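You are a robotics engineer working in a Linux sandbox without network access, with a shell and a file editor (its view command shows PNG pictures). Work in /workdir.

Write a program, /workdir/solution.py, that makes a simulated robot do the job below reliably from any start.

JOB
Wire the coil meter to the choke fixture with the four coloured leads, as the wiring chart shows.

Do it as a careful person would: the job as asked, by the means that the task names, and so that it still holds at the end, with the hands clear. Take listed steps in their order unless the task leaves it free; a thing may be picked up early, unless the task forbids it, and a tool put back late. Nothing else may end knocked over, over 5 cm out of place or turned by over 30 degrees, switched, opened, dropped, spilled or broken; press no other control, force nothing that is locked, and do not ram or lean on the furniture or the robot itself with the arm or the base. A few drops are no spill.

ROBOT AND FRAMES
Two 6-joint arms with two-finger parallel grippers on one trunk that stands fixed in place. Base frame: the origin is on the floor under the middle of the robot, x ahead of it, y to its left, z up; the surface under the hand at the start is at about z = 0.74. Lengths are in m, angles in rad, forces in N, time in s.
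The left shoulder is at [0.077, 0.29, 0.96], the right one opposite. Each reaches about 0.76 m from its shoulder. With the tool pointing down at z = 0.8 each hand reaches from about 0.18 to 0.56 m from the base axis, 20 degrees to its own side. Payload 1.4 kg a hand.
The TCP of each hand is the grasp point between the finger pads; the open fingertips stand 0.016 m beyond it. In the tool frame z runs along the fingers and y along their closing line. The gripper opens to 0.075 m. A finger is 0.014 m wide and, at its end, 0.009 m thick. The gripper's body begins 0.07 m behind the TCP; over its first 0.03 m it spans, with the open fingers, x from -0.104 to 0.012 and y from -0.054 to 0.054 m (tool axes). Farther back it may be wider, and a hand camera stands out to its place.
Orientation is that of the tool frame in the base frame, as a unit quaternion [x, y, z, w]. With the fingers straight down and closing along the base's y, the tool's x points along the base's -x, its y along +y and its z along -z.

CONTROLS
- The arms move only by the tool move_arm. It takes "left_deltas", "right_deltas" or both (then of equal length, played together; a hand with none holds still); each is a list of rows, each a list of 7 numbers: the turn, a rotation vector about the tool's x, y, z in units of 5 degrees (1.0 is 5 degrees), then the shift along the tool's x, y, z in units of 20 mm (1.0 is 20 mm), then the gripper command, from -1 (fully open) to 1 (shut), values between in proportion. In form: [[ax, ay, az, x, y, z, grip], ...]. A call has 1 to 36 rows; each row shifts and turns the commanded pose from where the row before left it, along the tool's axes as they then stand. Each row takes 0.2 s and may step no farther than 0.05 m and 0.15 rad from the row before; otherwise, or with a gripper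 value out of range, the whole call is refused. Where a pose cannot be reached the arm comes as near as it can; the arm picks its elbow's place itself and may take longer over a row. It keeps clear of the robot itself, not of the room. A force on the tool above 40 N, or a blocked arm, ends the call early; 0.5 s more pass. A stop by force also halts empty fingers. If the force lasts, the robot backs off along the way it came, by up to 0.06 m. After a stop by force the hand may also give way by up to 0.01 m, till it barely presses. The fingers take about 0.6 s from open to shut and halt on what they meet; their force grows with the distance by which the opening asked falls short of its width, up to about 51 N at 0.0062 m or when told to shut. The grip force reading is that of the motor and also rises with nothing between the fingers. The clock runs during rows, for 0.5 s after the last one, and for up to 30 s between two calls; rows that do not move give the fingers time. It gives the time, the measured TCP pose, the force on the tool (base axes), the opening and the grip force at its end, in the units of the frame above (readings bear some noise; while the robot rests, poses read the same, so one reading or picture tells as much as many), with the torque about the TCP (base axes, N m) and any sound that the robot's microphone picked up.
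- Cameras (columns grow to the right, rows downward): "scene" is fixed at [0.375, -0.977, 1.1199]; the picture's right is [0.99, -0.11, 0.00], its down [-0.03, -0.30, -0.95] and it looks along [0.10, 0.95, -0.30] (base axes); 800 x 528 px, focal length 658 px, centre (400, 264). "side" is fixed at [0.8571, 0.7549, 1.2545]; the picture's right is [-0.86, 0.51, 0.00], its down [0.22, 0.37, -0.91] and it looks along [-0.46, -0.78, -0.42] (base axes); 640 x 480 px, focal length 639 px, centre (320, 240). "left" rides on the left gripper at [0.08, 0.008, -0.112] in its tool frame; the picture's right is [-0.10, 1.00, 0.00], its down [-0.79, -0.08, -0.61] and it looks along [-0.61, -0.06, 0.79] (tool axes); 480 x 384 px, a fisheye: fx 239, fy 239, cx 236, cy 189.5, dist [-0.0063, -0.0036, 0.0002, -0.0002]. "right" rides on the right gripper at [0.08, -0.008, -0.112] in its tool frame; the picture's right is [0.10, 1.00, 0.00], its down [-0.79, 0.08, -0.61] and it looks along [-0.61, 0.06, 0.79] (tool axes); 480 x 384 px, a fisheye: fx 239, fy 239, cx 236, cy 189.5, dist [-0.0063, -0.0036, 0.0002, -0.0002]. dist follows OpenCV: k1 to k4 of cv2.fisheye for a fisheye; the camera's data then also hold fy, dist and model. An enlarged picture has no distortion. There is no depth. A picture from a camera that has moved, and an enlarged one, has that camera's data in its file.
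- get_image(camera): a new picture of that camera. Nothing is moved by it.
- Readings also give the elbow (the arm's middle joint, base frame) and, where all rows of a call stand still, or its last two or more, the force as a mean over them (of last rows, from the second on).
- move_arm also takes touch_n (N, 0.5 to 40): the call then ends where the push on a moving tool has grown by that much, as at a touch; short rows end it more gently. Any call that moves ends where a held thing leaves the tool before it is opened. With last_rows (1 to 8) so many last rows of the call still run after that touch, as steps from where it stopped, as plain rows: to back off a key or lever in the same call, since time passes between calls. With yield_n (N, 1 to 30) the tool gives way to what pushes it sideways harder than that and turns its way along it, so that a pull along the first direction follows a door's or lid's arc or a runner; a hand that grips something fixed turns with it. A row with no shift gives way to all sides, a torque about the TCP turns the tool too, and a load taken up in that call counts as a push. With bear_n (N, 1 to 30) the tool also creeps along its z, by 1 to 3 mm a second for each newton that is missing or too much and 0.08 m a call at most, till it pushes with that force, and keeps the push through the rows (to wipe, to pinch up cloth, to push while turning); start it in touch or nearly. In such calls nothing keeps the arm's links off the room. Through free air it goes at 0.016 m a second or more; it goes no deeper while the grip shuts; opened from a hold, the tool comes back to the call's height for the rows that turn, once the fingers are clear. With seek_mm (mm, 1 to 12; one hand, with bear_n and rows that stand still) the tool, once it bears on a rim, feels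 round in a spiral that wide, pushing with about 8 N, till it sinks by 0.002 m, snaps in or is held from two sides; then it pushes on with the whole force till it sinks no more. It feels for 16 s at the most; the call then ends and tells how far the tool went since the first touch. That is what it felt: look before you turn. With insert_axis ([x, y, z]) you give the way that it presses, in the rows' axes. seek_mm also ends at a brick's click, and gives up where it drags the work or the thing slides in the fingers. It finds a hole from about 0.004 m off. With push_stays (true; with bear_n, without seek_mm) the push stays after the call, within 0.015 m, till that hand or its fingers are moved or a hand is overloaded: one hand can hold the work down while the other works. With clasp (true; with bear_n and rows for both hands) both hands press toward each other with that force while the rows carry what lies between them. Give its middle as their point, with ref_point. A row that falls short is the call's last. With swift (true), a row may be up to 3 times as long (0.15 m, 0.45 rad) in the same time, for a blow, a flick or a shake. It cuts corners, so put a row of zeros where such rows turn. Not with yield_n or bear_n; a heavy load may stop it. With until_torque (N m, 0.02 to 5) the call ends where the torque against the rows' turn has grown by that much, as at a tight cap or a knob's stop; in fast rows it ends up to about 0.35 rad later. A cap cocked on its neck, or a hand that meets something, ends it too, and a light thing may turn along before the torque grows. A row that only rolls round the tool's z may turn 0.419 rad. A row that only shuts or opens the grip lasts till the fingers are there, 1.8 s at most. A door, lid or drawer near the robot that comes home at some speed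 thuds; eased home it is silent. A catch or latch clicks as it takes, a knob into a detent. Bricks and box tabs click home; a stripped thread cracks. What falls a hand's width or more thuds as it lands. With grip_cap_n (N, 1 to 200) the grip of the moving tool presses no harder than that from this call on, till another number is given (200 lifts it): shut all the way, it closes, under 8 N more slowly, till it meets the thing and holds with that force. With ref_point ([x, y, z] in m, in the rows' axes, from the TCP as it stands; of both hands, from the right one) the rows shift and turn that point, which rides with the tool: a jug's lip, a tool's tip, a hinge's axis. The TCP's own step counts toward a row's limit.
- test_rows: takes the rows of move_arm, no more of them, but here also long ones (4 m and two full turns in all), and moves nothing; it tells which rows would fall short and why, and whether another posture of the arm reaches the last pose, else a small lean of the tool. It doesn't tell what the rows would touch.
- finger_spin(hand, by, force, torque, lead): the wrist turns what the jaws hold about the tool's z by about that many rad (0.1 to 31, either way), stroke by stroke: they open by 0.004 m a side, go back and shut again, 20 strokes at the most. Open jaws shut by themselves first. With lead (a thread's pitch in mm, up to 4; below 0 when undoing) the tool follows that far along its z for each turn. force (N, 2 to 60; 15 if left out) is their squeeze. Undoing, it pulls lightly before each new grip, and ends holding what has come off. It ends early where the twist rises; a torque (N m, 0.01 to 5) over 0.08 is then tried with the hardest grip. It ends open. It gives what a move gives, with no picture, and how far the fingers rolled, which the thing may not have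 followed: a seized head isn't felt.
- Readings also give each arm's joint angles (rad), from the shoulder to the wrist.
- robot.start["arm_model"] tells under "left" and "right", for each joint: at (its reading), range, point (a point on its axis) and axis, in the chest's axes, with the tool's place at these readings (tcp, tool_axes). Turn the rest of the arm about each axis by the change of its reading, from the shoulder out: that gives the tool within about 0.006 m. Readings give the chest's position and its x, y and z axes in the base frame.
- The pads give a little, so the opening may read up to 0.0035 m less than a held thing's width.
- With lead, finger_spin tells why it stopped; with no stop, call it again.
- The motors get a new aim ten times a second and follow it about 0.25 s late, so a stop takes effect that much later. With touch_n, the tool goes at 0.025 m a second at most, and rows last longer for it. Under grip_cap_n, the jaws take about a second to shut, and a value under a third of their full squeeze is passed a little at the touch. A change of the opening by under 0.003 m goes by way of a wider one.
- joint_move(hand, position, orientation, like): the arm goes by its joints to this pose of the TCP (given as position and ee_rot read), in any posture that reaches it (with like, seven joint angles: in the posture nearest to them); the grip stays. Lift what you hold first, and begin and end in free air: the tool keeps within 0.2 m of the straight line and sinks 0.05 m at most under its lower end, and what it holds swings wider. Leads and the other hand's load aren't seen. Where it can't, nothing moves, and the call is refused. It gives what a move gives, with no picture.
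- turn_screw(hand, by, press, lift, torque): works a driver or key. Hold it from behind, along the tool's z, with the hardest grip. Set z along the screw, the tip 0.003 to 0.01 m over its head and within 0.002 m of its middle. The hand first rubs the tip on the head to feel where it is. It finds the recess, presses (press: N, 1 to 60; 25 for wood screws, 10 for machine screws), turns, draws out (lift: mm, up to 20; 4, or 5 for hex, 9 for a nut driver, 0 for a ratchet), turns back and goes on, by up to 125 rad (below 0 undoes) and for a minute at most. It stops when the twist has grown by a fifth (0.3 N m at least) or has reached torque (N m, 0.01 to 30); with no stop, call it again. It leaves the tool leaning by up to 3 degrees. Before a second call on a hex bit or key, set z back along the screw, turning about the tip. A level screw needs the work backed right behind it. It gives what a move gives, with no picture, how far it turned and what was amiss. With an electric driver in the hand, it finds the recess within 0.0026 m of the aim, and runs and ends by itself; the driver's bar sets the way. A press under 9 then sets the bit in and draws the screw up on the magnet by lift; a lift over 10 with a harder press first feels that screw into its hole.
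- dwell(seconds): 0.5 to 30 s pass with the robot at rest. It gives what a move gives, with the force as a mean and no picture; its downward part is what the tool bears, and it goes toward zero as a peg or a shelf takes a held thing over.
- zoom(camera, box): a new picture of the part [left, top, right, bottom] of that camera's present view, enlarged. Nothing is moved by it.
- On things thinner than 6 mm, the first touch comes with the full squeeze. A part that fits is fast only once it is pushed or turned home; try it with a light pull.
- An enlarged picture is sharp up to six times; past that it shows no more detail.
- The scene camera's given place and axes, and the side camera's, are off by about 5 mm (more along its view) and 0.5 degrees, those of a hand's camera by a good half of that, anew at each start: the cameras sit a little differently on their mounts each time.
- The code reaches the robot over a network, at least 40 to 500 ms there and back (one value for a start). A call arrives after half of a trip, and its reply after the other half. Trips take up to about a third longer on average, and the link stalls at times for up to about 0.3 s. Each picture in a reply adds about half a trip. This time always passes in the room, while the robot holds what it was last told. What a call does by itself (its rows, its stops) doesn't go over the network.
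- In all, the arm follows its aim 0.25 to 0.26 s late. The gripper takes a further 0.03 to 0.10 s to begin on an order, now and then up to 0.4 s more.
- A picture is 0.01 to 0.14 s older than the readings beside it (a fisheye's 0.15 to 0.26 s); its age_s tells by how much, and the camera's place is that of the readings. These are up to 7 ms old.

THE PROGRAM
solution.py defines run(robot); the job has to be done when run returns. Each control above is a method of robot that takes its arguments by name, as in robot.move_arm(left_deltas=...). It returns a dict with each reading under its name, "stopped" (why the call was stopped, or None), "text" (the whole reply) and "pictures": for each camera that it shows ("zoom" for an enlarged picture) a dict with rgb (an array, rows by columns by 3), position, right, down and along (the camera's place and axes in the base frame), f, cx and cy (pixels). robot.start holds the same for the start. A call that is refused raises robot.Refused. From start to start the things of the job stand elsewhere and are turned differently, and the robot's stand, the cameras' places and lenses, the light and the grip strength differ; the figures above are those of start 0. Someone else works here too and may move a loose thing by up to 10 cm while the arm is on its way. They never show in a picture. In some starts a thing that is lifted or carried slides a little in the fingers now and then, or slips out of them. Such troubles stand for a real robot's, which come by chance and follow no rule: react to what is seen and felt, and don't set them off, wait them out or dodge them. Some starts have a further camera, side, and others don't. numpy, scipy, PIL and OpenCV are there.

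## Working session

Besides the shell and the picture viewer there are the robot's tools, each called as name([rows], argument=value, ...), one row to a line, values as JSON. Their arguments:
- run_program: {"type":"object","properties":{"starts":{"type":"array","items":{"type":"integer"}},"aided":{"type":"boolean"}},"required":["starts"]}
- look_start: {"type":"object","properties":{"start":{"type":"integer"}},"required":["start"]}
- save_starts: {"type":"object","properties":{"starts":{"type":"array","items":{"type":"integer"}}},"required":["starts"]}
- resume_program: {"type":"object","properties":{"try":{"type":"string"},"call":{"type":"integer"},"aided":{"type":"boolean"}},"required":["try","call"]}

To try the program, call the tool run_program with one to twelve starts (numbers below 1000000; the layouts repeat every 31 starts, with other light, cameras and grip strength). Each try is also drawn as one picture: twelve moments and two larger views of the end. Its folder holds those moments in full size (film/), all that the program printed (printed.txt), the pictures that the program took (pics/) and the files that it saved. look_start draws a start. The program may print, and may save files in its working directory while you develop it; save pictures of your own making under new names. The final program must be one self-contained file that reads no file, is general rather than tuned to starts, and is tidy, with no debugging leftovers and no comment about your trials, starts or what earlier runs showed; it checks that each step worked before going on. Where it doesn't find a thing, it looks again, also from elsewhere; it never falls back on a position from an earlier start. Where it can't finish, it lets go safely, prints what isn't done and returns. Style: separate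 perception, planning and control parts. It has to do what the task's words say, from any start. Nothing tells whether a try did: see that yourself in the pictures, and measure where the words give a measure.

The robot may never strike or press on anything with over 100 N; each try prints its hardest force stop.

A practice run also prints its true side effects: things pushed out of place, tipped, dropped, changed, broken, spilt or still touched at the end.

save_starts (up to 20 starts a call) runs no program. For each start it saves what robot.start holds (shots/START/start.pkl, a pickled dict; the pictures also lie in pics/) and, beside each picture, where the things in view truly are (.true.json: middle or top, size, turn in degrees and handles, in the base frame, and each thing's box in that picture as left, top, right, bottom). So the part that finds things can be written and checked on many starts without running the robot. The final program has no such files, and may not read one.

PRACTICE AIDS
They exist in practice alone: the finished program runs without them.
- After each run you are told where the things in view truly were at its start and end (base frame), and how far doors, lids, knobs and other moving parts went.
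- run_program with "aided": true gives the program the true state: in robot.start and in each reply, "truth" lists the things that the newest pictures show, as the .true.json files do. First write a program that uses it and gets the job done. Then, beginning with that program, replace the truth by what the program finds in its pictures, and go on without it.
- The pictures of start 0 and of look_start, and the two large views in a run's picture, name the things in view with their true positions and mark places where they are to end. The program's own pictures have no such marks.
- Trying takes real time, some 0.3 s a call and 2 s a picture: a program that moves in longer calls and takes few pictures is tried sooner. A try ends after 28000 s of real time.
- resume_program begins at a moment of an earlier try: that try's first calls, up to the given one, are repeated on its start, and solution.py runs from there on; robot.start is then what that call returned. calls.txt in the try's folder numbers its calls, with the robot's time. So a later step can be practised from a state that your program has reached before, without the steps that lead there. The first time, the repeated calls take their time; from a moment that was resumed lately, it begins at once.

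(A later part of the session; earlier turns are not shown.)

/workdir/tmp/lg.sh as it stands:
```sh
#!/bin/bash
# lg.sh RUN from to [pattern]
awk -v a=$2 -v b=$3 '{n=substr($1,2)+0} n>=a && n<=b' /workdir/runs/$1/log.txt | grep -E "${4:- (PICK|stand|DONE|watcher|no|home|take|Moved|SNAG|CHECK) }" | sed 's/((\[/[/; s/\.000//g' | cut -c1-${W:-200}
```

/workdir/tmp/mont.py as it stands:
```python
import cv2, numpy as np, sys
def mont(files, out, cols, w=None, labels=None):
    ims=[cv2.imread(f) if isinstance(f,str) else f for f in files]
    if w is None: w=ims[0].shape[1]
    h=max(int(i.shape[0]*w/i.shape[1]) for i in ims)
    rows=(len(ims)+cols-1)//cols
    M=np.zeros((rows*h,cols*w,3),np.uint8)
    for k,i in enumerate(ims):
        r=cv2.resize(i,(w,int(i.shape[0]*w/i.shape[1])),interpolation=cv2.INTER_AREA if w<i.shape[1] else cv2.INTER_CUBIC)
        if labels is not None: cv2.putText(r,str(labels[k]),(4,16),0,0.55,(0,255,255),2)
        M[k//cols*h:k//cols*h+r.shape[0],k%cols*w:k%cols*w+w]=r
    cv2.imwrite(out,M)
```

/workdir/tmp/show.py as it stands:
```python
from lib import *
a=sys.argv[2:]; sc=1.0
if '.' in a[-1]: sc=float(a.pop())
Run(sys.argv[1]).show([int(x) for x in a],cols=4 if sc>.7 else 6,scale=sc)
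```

```bash
cd /workdir; for s in 0 2 6; do echo == $s; W=170 tmp/lg.sh 017_start$s 0 700 " (PICK|DONE|SNAG|DRAW|CHECK|NOPICK) " | cut -c1-150; done
```

```text
== 0
#24 48s PICK yellow meter left [0.315 0.352 0.747] (-0.559 False) False None [0.329 0.387 0.746] -113.0 90) ([0.312 0.347 0.746] -113.0 90))
#61 115s DONE yellow meter -0.238 [0.346 0.378 0.747] -125.0 90) ([0.454 0.101 0.800] -105.0 2))
#65 123s PICK yellow fixture left [0.350 0.381 0.747] (-0.559 False) False None [0.347 0.379 0.747] -125.0 90) ([0.453 0.101 0.800] -105.0 1))
#120 214s DONE yellow fixture -0.644 [0.418 -0.095 0.786] -179.0 2) ([0.453 0.101 0.800] -106.0 1))
#124 222s PICK green fixture right [0.271 -0.381 0.745] (-0.559 False) False None [0.274 -0.381 0.746] -75.0 90) ([0.285 -0.424 0.746] -75.0 90))
#159 286s DONE green fixture -0.476 [0.390 -0.236 0.786] -90.0 1) ([0.285 -0.427 0.747] -77.0 90))
#163 294s PICK green meter right [0.285 -0.430 0.745] (-0.559 False) False None [0.390 -0.236 0.786] -90.0 1) ([0.285 -0.427 0.747] -77.0 90))
#210 376s DONE green meter 0.334 [0.389 -0.235 0.786] -90.0 0) ([0.454 -0.007 0.800] -45.0 3))
#214 385s PICK red fixture right [0.455 -0.349 0.745] (0 False) True ([0.341 -0.333 0.746] 150.0) [0.453 -0.343 0.747] -119.0 90) ([0.431 -0.381 0.747
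#267 474s DONE red fixture -0.501 [0.411 -0.130 0.786] -90.0 1) ([0.345 -0.380 0.747] -57.0 90))
#271 482s PICK red meter right [0.347 -0.385 0.744] (0 False) True ([0.371 -0.363 0.746] 180.0) [0.411 -0.130 0.786] -90.0 1) ([0.345 -0.381 0.747] -5
#293 517s PICK red meter right [0.362 -0.364 0.745] (0 False) True ([0.356 -0.363 0.746] 180.0) [0.411 -0.130 0.786] -90.0 1) ([0.360 -0.360 0.747] -6
#314 550s PICK red meter right [0.358 -0.367 0.745] (0 False) True ([0.356 -0.363 0.746] 180.0) [0.411 -0.130 0.786] -90.0 0) ([0.357 -0.362 0.747] -6
#334 587s PICK red meter right [0.357 -0.369 0.745] (0 False) True ([0.356 -0.363 0.746] 180.0) [0.411 -0.130 0.786] -90.0 0) ([0.355 -0.365 0.747] -6
#355 624s PICK red meter right [0.357 -0.362 0.745] (0 False) True ([0.356 -0.363 0.746] 180.0) [0.411 -0.130 0.786] -90.0 0) ([0.355 -0.357 0.747] -6
#376 657s PICK red meter right [0.360 -0.365 0.745] (0 False) True ([0.356 -0.363 0.746] 180.0) [0.411 -0.130 0.786] -90.0 0) ([0.357 -0.360 0.747] -6
#397 695s PICK red meter right [0.356 -0.368 0.745] (0 False) True ([0.356 -0.363 0.746] 180.0) [0.411 -0.130 0.786] -90.0 0) ([0.355 -0.364 0.747] -6
#418 727s PICK red meter right [0.355 -0.369 0.745] (0 False) True ([0.356 -0.363 0.746] 180.0) [0.411 -0.130 0.786] -90.0 0) ([0.354 -0.364 0.747] -6
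#439 763s PICK blue meter left [0.279 0.162 0.745] (0 False) True ([0.311 0.177 0.746] -150.0) [0.282 0.206 0.746] -93.0 90) ([0.280 0.162 0.747] -93.
#463 801s PICK blue meter left [0.340 0.205 0.745] (-0.559 False) False None [0.342 0.205 0.746] -60.0 90) ([0.316 0.175 0.746] -67.0 90))
#502 876s DONE blue meter 0.374 [0.454 0.029 0.800] -99.0 4) ([0.317 0.172 0.747] -99.0 90))
#506 884s PICK blue fixture left [0.318 0.172 0.745] (0 False) True ([0.326 0.177 0.746] -150.0) [0.454 0.029 0.800] -100.0 1) ([0.317 0.172 0.747] -9
#528 918s PICK blue fixture left [0.333 0.182 0.746] (0 False) True ([0.341 0.207 0.746] -165.0) [0.453 0.029 0.800] -100.0 1) ([0.332 0.183 0.747] -1
#550 952s PICK blue fixture left [0.346 0.204 0.746] (0 False) True ([0.341 0.207 0.746] -165.0) [0.453 0.029 0.800] -100.0 1) ([0.345 0.206 0.747] -1
#572 986s PICK blue fixture left [0.346 0.209 0.745] (0 False) True ([0.341 0.207 0.746] -165.0) [0.453 0.029 0.800] -100.0 1) ([0.344 0.210 0.747] -1
#595 1022s PICK blue fixture left [0.346 0.211 0.746] (0.419 False) True ([0.341 0.237 0.746] 180.0) [0.453 0.029 0.800] -100.0 1) ([0.345 0.211 0.747
#615 1054s PICK blue fixture left [0.355 0.236 0.746] (0 False) True ([0.356 0.237 0.746] 180.0) [0.453 0.029 0.800] -100.0 0) ([0.354 0.237 0.747] -1
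== 2
#23 42s PICK green fixture right [0.355 -0.378 0.745] (-0.559 False) False None [0.345 -0.374 0.746] -103.0 90) ([0.335 -0.417 0.746] -103.0 90))
#68 118s PICK green fixture right [0.354 -0.389 0.744] (-0.559 False) False None [0.341 -0.387 0.747] -97.0 88) ([0.341 -0.426 0.747] -55.0 90))
#105 178s DONE green fixture -0.697 [0.360 -0.142 0.786] -12.0 1) ([0.364 -0.405 0.747] 157.0 90))
#109 185s PICK green meter right [0.375 -0.403 0.745] (-0.559 False) False None [0.360 -0.142 0.786] -12.0 1) ([0.364 -0.405 0.747] 157.0 90))
#148 249s DONE green meter -1.094 [0.360 -0.142 0.786] -12.0 1) ([0.403 0.093 0.800] 54.0 0))
#152 257s PICK yellow meter left [0.315 0.458 0.747] (-0.559 False) False None [0.306 0.493 0.746] -75.0 90) ([0.318 0.450 0.746] -75.0 90))
#187 314s DONE yellow meter -0.305 [0.322 0.497 0.747] -138.0 90) ([0.404 0.201 0.800] -100.0 2))
#191 322s PICK yellow fixture left [0.320 0.504 0.746] (-0.559 False) False None [0.322 0.497 0.747] -138.0 90) ([0.404 0.201 0.800] -100.0 1))
#233 388s DONE yellow fixture -0.738 [0.362 0.002 0.786] -167.0 2) ([0.403 0.201 0.800] -101.0 1))
#237 396s PICK blue meter left [0.263 0.374 0.746] (-0.559 False) False None [0.262 0.367 0.746] -88.0 90) ([0.263 0.323 0.746] -88.0 90))
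#273 454s DONE blue meter 0.448 [0.404 0.129 0.800] -100.0 4) ([0.264 0.310 0.747] 73.0 90))
#277 461s PICK blue fixture left [0.268 0.318 0.745] (0 False) True ([0.275 0.343 0.746] 180.0) [0.404 0.129 0.800] -100.0 1) ([0.265 0.311 0.747] 72.
#289 474s PICK blue fixture left [0.274 0.315 0.746] (-0.209 False) True ([0.275 0.313 0.746] -165.0) [0.403 0.129 0.800] -100.0 1) ([0.271 0.308 0.74
#311 504s PICK blue fixture left [0.297 0.310 0.746] (0 False) True ([0.290 0.313 0.746] -165.0) [0.403 0.129 0.800] -100.0 1) ([0.294 0.303 0.746] 74
#323 517s PICK blue fixture left [0.298 0.311 0.745] (0.209 False) True ([0.305 0.313 0.746] -165.0) [0.403 0.129 0.800] -100.0 1) ([0.294 0.303 0.746
#345 554s PICK blue fixture left [0.308 0.316 0.745] (0 False) True ([0.305 0.313 0.746] -165.0) [0.403 0.129 0.800] -100.0 1) ([0.305 0.309 0.746] 76
#367 584s PICK blue fixture left [0.307 0.320 0.745] (0 False) True ([0.320 0.343 0.746] 180.0) [0.403 0.129 0.800] -100.0 1) ([0.303 0.314 0.746] 74.
#388 613s PICK blue fixture left [0.325 0.343 0.745] (0 False) True ([0.320 0.343 0.746] 180.0) [0.403 0.129 0.800] -100.0 1) ([0.322 0.335 0.747] 69.
#408 641s PICK blue fixture left [0.328 0.349 0.746] (0 False) True ([0.335 0.343 0.746] 180.0) [0.403 0.129 0.800] -100.0 0) ([0.325 0.341 0.746] 68.
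#429 674s PICK red fixture right [0.267 -0.175 0.745] (0 False) True ([0.290 -0.197 0.746] 165.0) [0.262 -0.137 0.747] -95.0 90) ([0.258 -0.181 0.747]
#479 751s DONE red fixture -0.163 [0.252 -0.148 0.747] -84.0 90) ([0.361 -0.034 0.786] -77.0 2))
#483 758s PICK red meter left [0.262 -0.143 0.745] (0.209 True) False ([0.230 -0.047 0.746] -105.0) [0.252 -0.148 0.747] -84.0 90) ([0.361 -0.034 0.78
#507 810s PICK red meter left [0.250 -0.032 0.745] (0.209 True) False ([0.245 0.073 0.746] -105.0) [0.242 -0.041 0.748] -154.0 84) ([0.361 -0.034 0.78
#529 848s PICK red meter left [0.249 -0.033 0.746] (0.419 True) False ([0.245 0.073 0.746] -105.0) [0.242 -0.041 0.748] -154.0 84) ([0.361 -0.034 0.78
#551 891s PICK red meter left [0.257 -0.028 0.746] (0 False) True ([0.230 0.043 0.746] -120.0) [0.251 -0.036 0.747] -70.0 90) ([0.360 -0.034 0.786] -7
#562 918s PICK red meter left [0.264 -0.028 0.745] (0.209 True) False ([0.245 0.073 0.746] -105.0) [0.258 -0.037 0.747] -71.0 90) ([0.361 -0.034 0.786
#584 962s PICK red meter left [0.263 0.071 0.745] (0 False) True ([0.230 0.103 0.746] -120.0) [0.257 0.067 0.747] 76.0 90) ([0.361 -0.034 0.786] -77.0
#607 989s PICK red meter left [0.265 0.056 0.746] (0 False) True ([0.230 0.073 0.746] -120.0) [0.260 0.053 0.747] 82.0 90) ([0.361 -0.034 0.786] -77.0
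== 6
#26 43s PICK yellow meter left [0.482 0.357 0.745] (0 False) True ([0.421 0.370 0.746] 135.0) [0.486 0.403 0.746] -114.0 90) ([0.473 0.361 0.746] -119
#70 108s DONE yellow meter -0.934 [0.452 0.459 0.747] 35.0 90) ([0.503 0.151 0.800] -102.0 0))
#74 116s PICK yellow fixture left [0.464 0.452 0.747] (-0.559 False) False None [0.452 0.459 0.747] 35.0 90) ([0.503 0.151 0.800] -102.0 0))
#129 201s DONE yellow fixture -0.168 [0.548 -0.046 0.786] 171.0 3) ([0.503 0.151 0.800] -101.0 0))
#133 209s PICK green fixture right [0.380 -0.376 0.745] (0 False) True ([0.376 -0.320 0.746] 165.0) [0.386 -0.368 0.746] -108.0 90) ([0.372 -0.410 0.7
#179 274s DONE green fixture -0.279 [0.540 -0.190 0.786] -83.0 2) ([0.389 -0.420 0.747] 123.0 90))
#183 282s PICK green meter right [0.386 -0.426 0.745] (-0.559 False) False None [0.540 -0.190 0.786] -83.0 1) ([0.390 -0.421 0.747] 123.0 90))
#222 340s DONE green meter -0.076 [0.540 -0.190 0.786] -82.0 0) ([0.504 0.043 0.800] 75.0 2))
#226 348s PICK blue meter left [0.438 0.242 0.743] (0 False) True ([0.436 0.250 0.746] -135.0) [0.428 0.251 0.746] -92.0 90) ([0.426 0.236 0.746] -81.
#246 366s PICK blue meter left [0.434 0.229 0.745] (0.209 False) True ([0.436 0.220 0.746] -135.0) [0.428 0.251 0.746] -92.0 90) ([0.426 0.236 0.746] 
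#256 375s PICK blue meter left [0.436 0.243 0.745] (0.209 False) True ([0.436 0.250 0.746] -135.0) [0.428 0.251 0.746] -92.0 90) ([0.426 0.236 0.746] 
#276 394s PICK blue meter left [0.437 0.244 0.744] (-0.209 False) True ([0.436 0.250 0.746] -135.0) [0.428 0.251 0.746] -92.0 90) ([0.426 0.236 0.746]
#296 412s PICK blue meter left [0.437 0.244 0.744] (0.419 False) True ([0.436 0.250 0.746] -135.0) [0.428 0.251 0.746] -92.0 90) ([0.426 0.236 0.746] 
#316 430s PICK blue meter left [0.434 0.229 0.744] (0.419 False) True ([0.436 0.220 0.746] -135.0) [0.428 0.251 0.746] -92.0 90) ([0.426 0.236 0.746] 
#334 446s PICK blue meter left [0.437 0.243 0.744] (0.593 False) True ([0.436 0.250 0.746] -135.0) [0.428 0.251 0.746] -92.0 90) ([0.426 0.236 0.746] 
#354 466s NOPICK blue meter [0.428 0.251 0.746] -92.0 90) ([0.426 0.236 0.746] -81.0 90))
#358 469s PICK blue fixture left [0.434 0.229 0.744] (0.593 False) True ([0.436 0.220 0.746] -135.0) [0.428 0.251 0.746] -92.0 90) ([0.426 0.236 0.746
#367 480s NOPICK blue fixture [0.428 0.251 0.746] -92.0 90) ([0.426 0.236 0.746] -81.0 90))
#371 489s PICK red fixture right [0.407 -0.220 0.745] (0 False) True ([0.346 -0.170 0.746] -150.0) [0.406 -0.217 0.747] -59.0 90) ([0.429 -0.255 0.747
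#429 569s PICK red fixture right [0.350 -0.180 0.745] (-0.559 False) False None [0.349 -0.180 0.746] -58.0 90) ([0.366 -0.244 0.747] -51.0 90))
#463 620s DONE red fixture 0.250 [0.547 -0.082 0.786] -93.0 3) ([0.367 -0.244 0.747] -50.0 90))
#467 628s PICK red meter right [0.367 -0.246 0.746] (0 False) True ([0.346 -0.230 0.746] -135.0) [0.546 -0.082 0.786] -93.0 2) ([0.367 -0.244 0.747] -
#524 710s PICK red meter right [0.336 -0.219 0.745] (-0.559 False) False None [0.546 -0.082 0.786] -93.0 0) ([0.338 -0.217 0.747] -16.0 90))
#555 752s DONE red meter 6.6 [0.546 -0.082 0.786] -93.0 0) ([0.504 0.188 0.806] -74.0 4))
#558 761s CHECK red meter 6.4 [0.546 -0.082 0.786] -93.0 0) ([0.504 0.187 0.806] -74.0 2))
#558 761s CHECK yellow meter -0.103 [0.548 -0.046 0.786] 172.0 1) ([0.503 0.151 0.800] -100.0 0))
#558 761s CHECK green meter 0.084 [0.540 -0.189 0.786] -79.0 1) ([0.503 0.043 0.800] 74.0 0))
#561 768s CHECK red fixture 0.024 [0.546 -0.082 0.786] -93.0 0) ([0.504 0.187 0.806] -74.0 2))
#561 768s CHECK yellow fixture -0.149 [0.548 -0.046 0.786] 172.0 1) ([0.503 0.151 0.800] -100.0 0))
#561 768s CHECK green fixture -0.334 [0.540 -0.189 0.786] -79.0 1) ([0.503 0.043 0.800] 74.0 0))
#567 776s NOPICK blue meter [0.428 0.251 0.746] -92.0 90) ([0.426 0.236 0.746] -81.0 90))
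#572 780s NOPICK blue fixture [0.428 0.251 0.746] -92.0 90) ([0.426 0.236 0.746] -81.0 90))
#591 802s DONE red meter 7.5 [0.546 -0.082 0.786] -94.0 0) ([0.507 0.186 0.806] -78.0 11))
#593 805s CHECK red meter 6.6 [0.546 -0.082 0.786] -94.0 0) ([0.503 0.187 0.806] -82.0 1))
#593 805s CHECK yellow meter -0.252 [0.548 -0.046 0.786] 172.0 1) ([0.503 0.151 0.800] -99.0 0))
#593 805s CHECK green meter 0.240 [0.540 -0.189 0.786] -79.0 1) ([0.503 0.043 0.800] 74.0 0))
#596 812s CHECK red fixture -0.088 [0.546 -0.082 0.786] -94.0 0) ([0.503 0.187 0.806] -82.0 1))
#596 812s CHECK yellow fixture -0.158 [0.548 -0.046 0.786] 172.0 1) ([0.503 0.151 0.800] -99.0 0))
#596 812s CHECK green fixture -0.333 [0.540 -0.189 0.786] -79.0 1) ([0.503 0.043 0.800] 74.0 0))
#601 820s NOPICK blue meter [0.428 0.251 0.746] -92.0 90) ([0.426 0.236 0.746] -81.0 90))
#606 823s NOPICK blue fixture [0.428 0.251 0.746] -92.0 90) ([0.426 0.236 0.746] -81.0 90))
```

View /workdir/runs/017_start0/film.png

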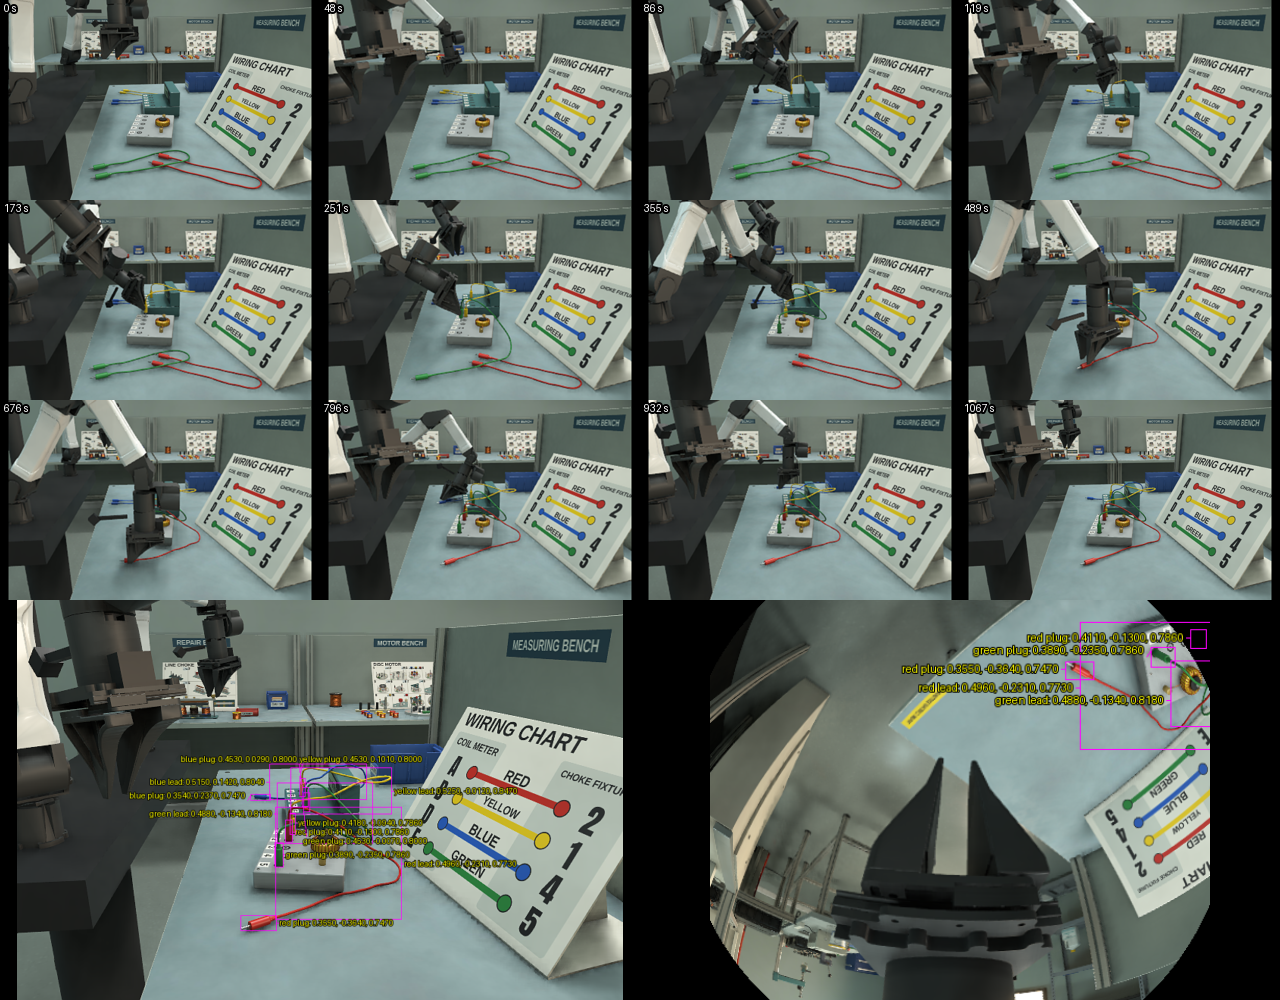

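```bash
cd /workdir; W=190 tmp/lg.sh 017_start0 271 314 " (PICK|take|sight|play|SNAG) "; cat tmp/lib.py
```

```text
#271 482s sight red 0.595 44 [-4.2 0.5 8.1 -146.5 2.8 0.0] [2.8 0.1 -0.9 -0.0 -1.3 0.0]
#271 482s sight red 0.662 49 [-5.0 0.5 9.7 -146.6 5.2 0.0] [1.9 0.0 -0.3 0.2 -4.9 -0.0]
#271 482s PICK red meter right [0.347 -0.385 0.744] (0 False) True ([0.371 -0.363 0.746] 180.0) [0.411 -0.130 0.786] -90.0 1) ([0.345 -0.381 0.747] -57.0 90))
#272 486s play right 9 [0.347 -0.384 0.791] strain 3.0 F (1.700 -0.900 0.100) w 0.030 
#273 486s sight red 1 72 [-0.1 2.3 -0.1 0.1 0.9 0.0] [0.154 -0.017 0.077 -0.022 -0.379 -0]
#273 486s take False 0.318 0.571 37.4 0.762 [0.346 -0.384 0.744] [0.411 -0.130 0.786] -90.0 1) ([0.345 -0.381 0.747] -57.0 90))
#274 488s play right 4 [0.345 -0.384 0.772] strain 2.0 F (-0.400 0.200 0.400) w 0.030 
#275 488s sight red 1 72 [-0.649 -0.108 -0.169 -0.059 -0.503 0] [0.361 -0.019 0.196 0.019 0.303 0]
#275 488s take False 0.950 0.442 18.0 0.455 [0.346 -0.384 0.744] [0.411 -0.130 0.786] -90.0 1) ([0.345 -0.381 0.747] -57.0 90))
#276 491s play right 5 [0.347 -0.384 0.755] strain 3.3 F (0.400 0.100 4.7) w 0.030 
#277 491s sight red 0.943 66 [-1.097 0.408 -0.020 -0.087 -0.233 0] [0.686 -0.061 0.417 0.016 0.163 -0]
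#277 491s take True 1.055 1.304 0.409 0.505 [0.346 -0.384 0.745] [0.411 -0.130 0.786] -90.0 1) ([0.345 -0.381 0.747] -57.0 90))
#278 493s play right 1 [0.348 -0.385 0.755] strain 3.6 F (-0.700 -0.400 2.5) w 0.011 
#279 494s play right 5 [0.375 -0.383 0.787] strain 2.7 F (-0.500 -0.200 0.500) w 0.011 
#280 496s play right 6 [0.434 -0.373 0.797] strain 2.3 F (-0.900 0.200 -0.300) w 0.011 
#281 499s play right 6 [0.433 -0.364 0.780] strain 3.8 F (2.5 -0.100 -0.800) w 0.011 
#282 501s play right 5 [0.371 -0.365 0.763] strain 2.1 F (1.900 -0.400 -1.300) w 0.011 
#283 502s play right 4 [0.370 -0.363 0.756] strain 2.1 F (0 -0.300 0.700) w 0.011 
#284 504s play right 2 [0.370 -0.363 0.754] strain 4.3 F (-1.300 -0.500 3.0) w 0.011 
#285 505s play right 1 [0.371 -0.360 0.754] strain 5.3 F (-2.1 1.600 3.7) w 0.016 
#286 506s play right 2 [0.372 -0.359 0.755] strain 3.0 F (0.900 0 1.100) w 0.016 
#287 508s play right 3 [0.371 -0.359 0.754] strain 5.9 F (0.400 1.300 6.2) w 0.016 
#288 511s play right 13 [0.379 -0.359 0.763] strain 8.3 F (-1.100 0.200 2.3) w 0.016 
#289 511s sight red 0.507 36 [1.3 1.1 7.7 11.4 -13.8 0.0] [0.5 -0.0 -0.2 0.5 9.5 0.0]
#290 514s play right 5 [0.380 -0.359 0.791] strain 2.1 F (-3.3 -0.600 0.500) w 0.016 
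#291 517s play right 10 [0.366 -0.357 0.843] strain 2.7 F (0.600 -0.200 -0.200) w 0.016 
#292 517s sight red 1 74 [-3.7 -1.0 0.6 -151.4 0.2 0.0] [2.5 0.7 0.9 0.1 -0.2 -0.0]
#293 517s sight red 1 74 [-3.0 -0.6 1.1 -151.9 1.2 0.0] [1.6 0.4 0.6 0.3 -1.0 -0.0]
#293 517s PICK red meter right [0.362 -0.364 0.745] (0 False) True ([0.356 -0.363 0.746] 180.0) [0.411 -0.130 0.786] -90.0 1) ([0.360 -0.360 0.747] -62.0 90))
#294 521s play right 9 [0.363 -0.366 0.795] strain 1.491 F (-1.400 0.300 0) w 0.030 
#295 521s sight red 1 72 [-1.1 2.1 -0.1 0.4 1.4 0.0] [0.924 -0.074 0.457 -0.089 -1.192 -0]
#295 521s take False 0.689 3.4 40.5 0.281 [0.361 -0.363 0.745] [0.411 -0.130 0.786] -90.0 1) ([0.360 -0.360 0.747] -62.0 90))
#296 523s play right 4 [0.361 -0.363 0.772] strain 1.606 F (0.500 0.500 0.300) w 0.030 
#297 523s sight red 1 72 [-1.230 0.086 -0.804 -0.100 0.019 0] [0.875 -0.050 0.485 0.001 -0.018 -0]
#297 523s take False 0.401 0.560 17.9 0.231 [0.361 -0.363 0.745] [0.411 -0.130 0.786] -90.0 1) ([0.360 -0.360 0.747] -62.0 90))
#298 526s play right 5 [0.360 -0.362 0.755] strain 2.9 F (-0.900 0.300 3.6) w 0.030 
#299 526s sight red 0.929 65 [-1.174 0.463 -0.347 -0.283 -0.303 0] [0.841 -0.064 0.521 0.025 0.260 -0]
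#299 526s take True 0.651 0.746 0.331 0.340 [0.360 -0.362 0.745] [0.411 -0.130 0.786] -90.0 1) ([0.360 -0.360 0.747] -62.0 90))
#300 528s play right 1 [0.362 -0.363 0.754] strain 2.2 F (-0.200 -0.900 3.4) w 0.011 
#301 530s play right 6 [0.400 -0.362 0.793] strain 1.285 F (-2.2 0 0.400) w 0.011 
#302 532s play right 6 [0.423 -0.363 0.784] strain 4.0 F (1.600 0.700 -0.800) w 0.011 
#303 534s play right 5 [0.356 -0.361 0.761] strain 3.5 F (1.800 0 -1.100) w 0.011 
#304 536s play right 4 [0.356 -0.365 0.756] strain 2.5 F (0.500 0.600 1) w 0.011 
#305 537s play right 3 [0.356 -0.364 0.754] strain 4.5 F (-1.700 1.500 3.0) w 0.011 
#306 538s play right 1 [0.356 -0.360 0.755] strain 5.6 F (-0.100 1.300 1.400) w 0.016 
#307 540s play right 3 [0.356 -0.360 0.755] strain 2.2 F (0.600 0.100 0.900) w 0.016 
#308 541s play right 3 [0.356 -0.360 0.754] strain 5.7 F (-0.300 0.700 5.1) w 0.016 
#309 545s play right 13 [0.365 -0.361 0.761] strain 7.1 F (-1.300 0.600 1.700) w 0.016 
#310 545s sight red 0.769 50 [0.6 -2.2 -0.0 12.6 -2.7 0.0] [-0.580 0.087 0.019 -0.185 0.700 0]
#311 547s play right 5 [0.364 -0.362 0.792] strain 1.186 F (-0.200 -0.800 -0.200) w 0.016 
#312 550s play right 10 [0.353 -0.361 0.843] strain 1.740 F (1 -0.600 0.500) w 0.016 
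#313 550s sight red 1 72 [-3.9 -1.0 -1.6 -151.5 0.4 0.0] [3.1 0.9 1.4 0.1 -0.4 0.0]
#314 550s sight red 1 72 [-3.7 -0.8 -1.1 -151.4 -0.5 0.0] [2.6 0.7 1.1 -0.1 0.5 -0.0]
#314 550s PICK red meter right [0.358 -0.367 0.745] (0 False) True ([0.356 -0.363 0.746] 180.0) [0.411 -0.130 0.786] -90.0 0) ([0.357 -0.362 0.747] -62.0 90))
import sys,pickle,json,time,glob,os
sys.path.insert(0,'/workdir/tmp')
exec(''.join(open(f).read() for f in sorted(glob.glob('/workdir/src/p[0-8]*.py'))))
np.set_printoptions(precision=3,suppress=True,linewidth=200)
from mont import mont
def start(st): return pickle.load(open(f'/workdir/shots/{st}/start.pkl','rb'))
def things(st):
    T={}
    for f in glob.glob(f'/workdir/shots/{st}/pics/*.true.json'):
        for t in json.load(open(f))['things']: T[(t['name'],tuple(t['centre']))]=t
    return list(T.values())
def true_box(T,kind):
    m=[t for t in T if kind.name in t['name']]
    if not m: return None
    m=m[0]; az=np.radians(m['yaw']+90); c=np.array(m['centre'])-0.035*bearing(az); c[2]=kind.top
    return Pose(c,rotation(az*UP))
def dots(v,px,col=(255,0,255),im=None,k=1):
    if im is None: im=cv2.resize(v.rgb.clip(0,255).astype(np.uint8)[:,:,::-1].copy(),None,fx=k,fy=k,interpolation=cv2.INTER_CUBIC)
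    for p in (np.asarray(px).reshape(-1,2)+.5)*k-.5:
        if np.abs(p).max()<1e4: cv2.circle(im,tuple(np.round(p*16).astype(int).tolist()),14,col,-1,cv2.LINE_AA,4)
    return im
def note(*a): print(*[round(x,3) if isinstance(x,float) else x for x in a])
class Run:
    def __init__(s,name):
        s.dir=glob.glob(f'/workdir/runs/*{name}')[0] if not os.path.isdir(f'/workdir/runs/{name}') else f'/workdir/runs/{name}'
        calls=[int(l.split()[0]) for l in open(s.dir+'/calls.txt') if l.split()[-1] in ('zoom','get_image')]
        files=sorted([f for f in glob.glob(s.dir+'/pics/*.png') if not os.path.basename(f).startswith('000')],key=lambda f:int(os.path.basename(f).split('_')[0]))
        s.files=dict(zip(calls,files)); s.rec={}
        with open(s.dir+'/views.pkl','rb') as f:
            while True:
                try: r=pickle.load(f)
                except EOFError: break
                s.rec[r['call']]=r
        s.log=open(s.dir+'/log.txt').read().split('\n')
    def img(s,n): return cv2.imread(s.files[n])
    def view(s,n):
        d=json.load(open(s.files[n][:-4]+'.json')); d['rgb']=s.img(n)[:,:,::-1]
        v=View(d)
        if n in s.rec: v.pose=Pose(s.rec[n]['p'],s.rec[n]['R'])
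        return v
    def tool(s,n): r=s.rec[n]; return Pose(r['p'],r['R'])@Pose(*r['mount']).inverse()
    def show(s,ns,out='a.png',cols=4,scale=1.0):
        T=[]
        for n in ns:
            n=min((k for k in s.files if k>=n),default=max(s.files)); im=s.img(n); cv2.putText(im,str(n),(5,25),0,.9,(255,0,255),2); T.append(cv2.resize(im,None,fx=scale,fy=scale,interpolation=cv2.INTER_AREA))
        mont(T,'/workdir/tmp/'+out,cols)
```

```bash
cd /workdir/tmp; python show.py 017_start0 277 289 310 331 524 546 568 590 0.8; W=190 ./lg.sh 017_start0 439 620 " (PICK|take|sight) " | grep -A1 -B1 -E "sight" | grep -vE "take False|^--" | cut -c1-130 | awk 'NR<40'
```

```text
#439 763s sight blue 1 72 [-3.2 -1.2 -0.1 176.3 3.3 0.0] [1.9 0.4 1.0 0.5 -2.6 0.0]
#439 763s sight blue 1 72 [-3.0 0.8 0.9 177.1 3.9 0.0] [1.4 -0.1 0.8 -0.1 -3.1 -0.0]
#439 763s PICK blue meter left [0.279 0.162 0.745] (0 False) True ([0.311 0.177 0.746] -150.0) [0.282 0.206 0.746] -93.0 90) ([0.2
#441 767s sight blue 1 72 [-2.5 0.3 0.5 0.0 2.2 0.0] [1.7 0.1 0.9 0.1 -1.8 0.0]
#443 769s sight blue 0.986 69 [-1.8 0.2 -0.7 0.0 0.5 0.0] [1.244 0.044 0.757 0.015 -0.437 -0]
#446 773s sight blue 0.900 63 [-1.7 -0.9 -0.6 0.1 -1.8 0.0] [1.3 0.1 0.8 -0.1 1.5 0.0]
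#446 773s take True 0.222 0.614 0.462 0.235 [0.277 0.162 0.742] [0.282 0.206 0.746] -93.0 90) ([0.280 0.162 0.747] -93.0 90))
#459 795s sight blue 0.912 62 [-0.2 0.7 1.5 -8.0 3.0 0.0] [0.1 -0.0 0.0 0.2 -2.5 -0.0]
#462 801s sight blue 1 72 [-5.2 -1.4 -2.4 -150.3 0.9 0.0] [4.1 1.3 2.4 0.3 -0.9 -0.0]
#462 801s sight blue 1 72 [-4.8 -1.4 -0.7 -157.6 0.4 0.0] [3.6 1.2 1.5 0.1 -0.4 -0.0]
#463 801s sight blue 1 72 [-4.4 -0.9 -1.8 -151.0 1.4 0.0] [3.0 0.9 1.8 0.3 -1.1 -0.0]
#463 801s sight blue 1 72 [-4.2 -1.1 -0.2 -158.6 2.3 0.0] [2.5 0.8 1.2 0.6 -1.8 -0.0]
#463 801s PICK blue meter left [0.340 0.205 0.745] (-0.559 False) False None [0.342 0.205 0.746] -60.0 90) ([0.316 0.175 0.746] -6
#465 806s sight blue 0.973 72 [-2.0 2.5 0.5 0.2 4.4 0.0] [1.9 0.0 0.2 0.1 -3.8 -0.0]
#467 808s sight blue 0.851 63 [-1.3 -0.2 -0.2 -0.5 4.2 0.0] [1.0 0.0 0.1 0.1 -3.5 -0.0]
#469 811s sight blue 0.824 61 [-3.2 0.6 0.2 0.2 1.8 0.0] [2.6 0.1 0.1 0.1 -1.5 -0.0]
#469 811s take True 0.607 1.070 0.664 0.898 [0.337 0.207 0.749] [0.342 0.205 0.746] -60.0 90) ([0.317 0.175 0.747] -68.0 93))
#479 830s sight blue 0.902 46 [-5.9 0.3 0.2 -0.8 -0.1 0.0] [0.138 -0.341 -0.185 0.757 0.220 0]
#479 830s sight blue 0.886 31 [0.369 1.273 0.073 1.239 -0.693 0] [-0.584 -0.429 0.168 -0.729 0.859 -0]
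#482 834s sight blue 0.944 51 [0.0 -0.0 -0.2 0.3 1.7 0.0] [-0.007 0.023 0.015 -0.272 -0.085 -0]
#482 834s sight blue 0.865 32 [0.4 -0.0 0.9 1.8 0.9 0.0] [-0.464 0.136 -0.547 -1.141 -0.708 0]
#485 837s sight blue 0.961 49 [0.1 0.5 0.0 -1.5 -1.1 0.0] [0.1 -0.5 -0.3 1.5 0.4 -0.0]
#485 837s sight blue 0.833 30 [0.447 0.395 0.634 0.114 0.796 0] [-0.556 -0.068 -0.249 -0.055 -0.775 -0]
#488 844s sight blue 1 51 [0.010 0.335 0.097 -0.960 -0.894 0] [0.083 -0.330 -0.216 0.957 0.246 -0]
#488 844s sight blue 0.833 30 [-0.118 0.043 -0.209 -0.223 -0.414 0] [0.131 -0.059 0.107 0.156 0.392 -0]
#491 850s sight blue 0.771 54 [-0.5 0.8 -3.2 1.8 0.9 0.0] [0.527 -0.122 -0.308 -0.714 -0.976 -0]
#493 853s sight blue 0.629 44 [-0.3 0.2 -3.5 0.6 0.2 0.0] [0.260 -0.040 -0.120 -0.274 -0.241 -0]
#497 863s sight blue 0.871 61 [0.1 0.3 -2.0 0.0 1.8 0.0] [-0.0 -0.1 0.0 -0.0 -1.8 -0.0]
#501 873s sight blue 0.857 60 [-0.0 0.2 2.6 1.0 1.5 0.0] [-0.0 -0.0 -0.0 -0.5 -1.5 0.0]
#505 884s sight blue 0.972 70 [-3.3 0.1 0.4 170.8 0.7 0.0] [2.0 0.2 1.0 0.1 -0.7 -0.0]
#506 884s sight blue 1 72 [-1.4 0.4 1.7 170.6 1.3 0.0] [0.243 0.015 0.106 0.081 -1.036 -0]
#506 884s PICK blue fixture left [0.318 0.172 0.745] (0 False) True ([0.326 0.177 0.746] -150.0) [0.454 0.029 0.800] -100.0 1) ([0
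#508 887s sight blue 1 72 [-0.667 0.043 1.286 0.081 1.223 0] [0.434 0.020 0.221 0.045 -1.001 -0]
#510 889s sight blue 0.861 62 [-0.968 -0.381 -0.161 -0.232 0.503 0] [0.665 0.040 0.387 0.023 -0.412 0]
#512 892s sight blue 0.900 63 [0.3 -0.9 1.0 0.1 1.5 0.0] [-0.236 0.005 -0.179 0.074 -1.227 0]
#512 892s take True 0.106 0.073 0.078 0.355 [0.315 0.172 0.745] [0.454 0.029 0.800] -100.0 1) ([0.317 0.172 0.747] -99.0 90))
#524 912s sight blue 0.953 61 [1.7 -0.8 -1.8 -11.5 6.7 0.0] [-1.4 -0.0 -0.2 0.4 -5.8 -0.0]
#527 918s sight blue 0.986 71 [-3.0 -0.1 -0.1 169.3 0.6 0.0] [2.0 0.0 1.0 -0.0 -0.6 0.0]
#528 918s sight blue 1 72 [-1.5 0.1 1.2 169.1 1.2 0.0] [0.465 0.004 0.240 0.008 -0.923 -0]
```

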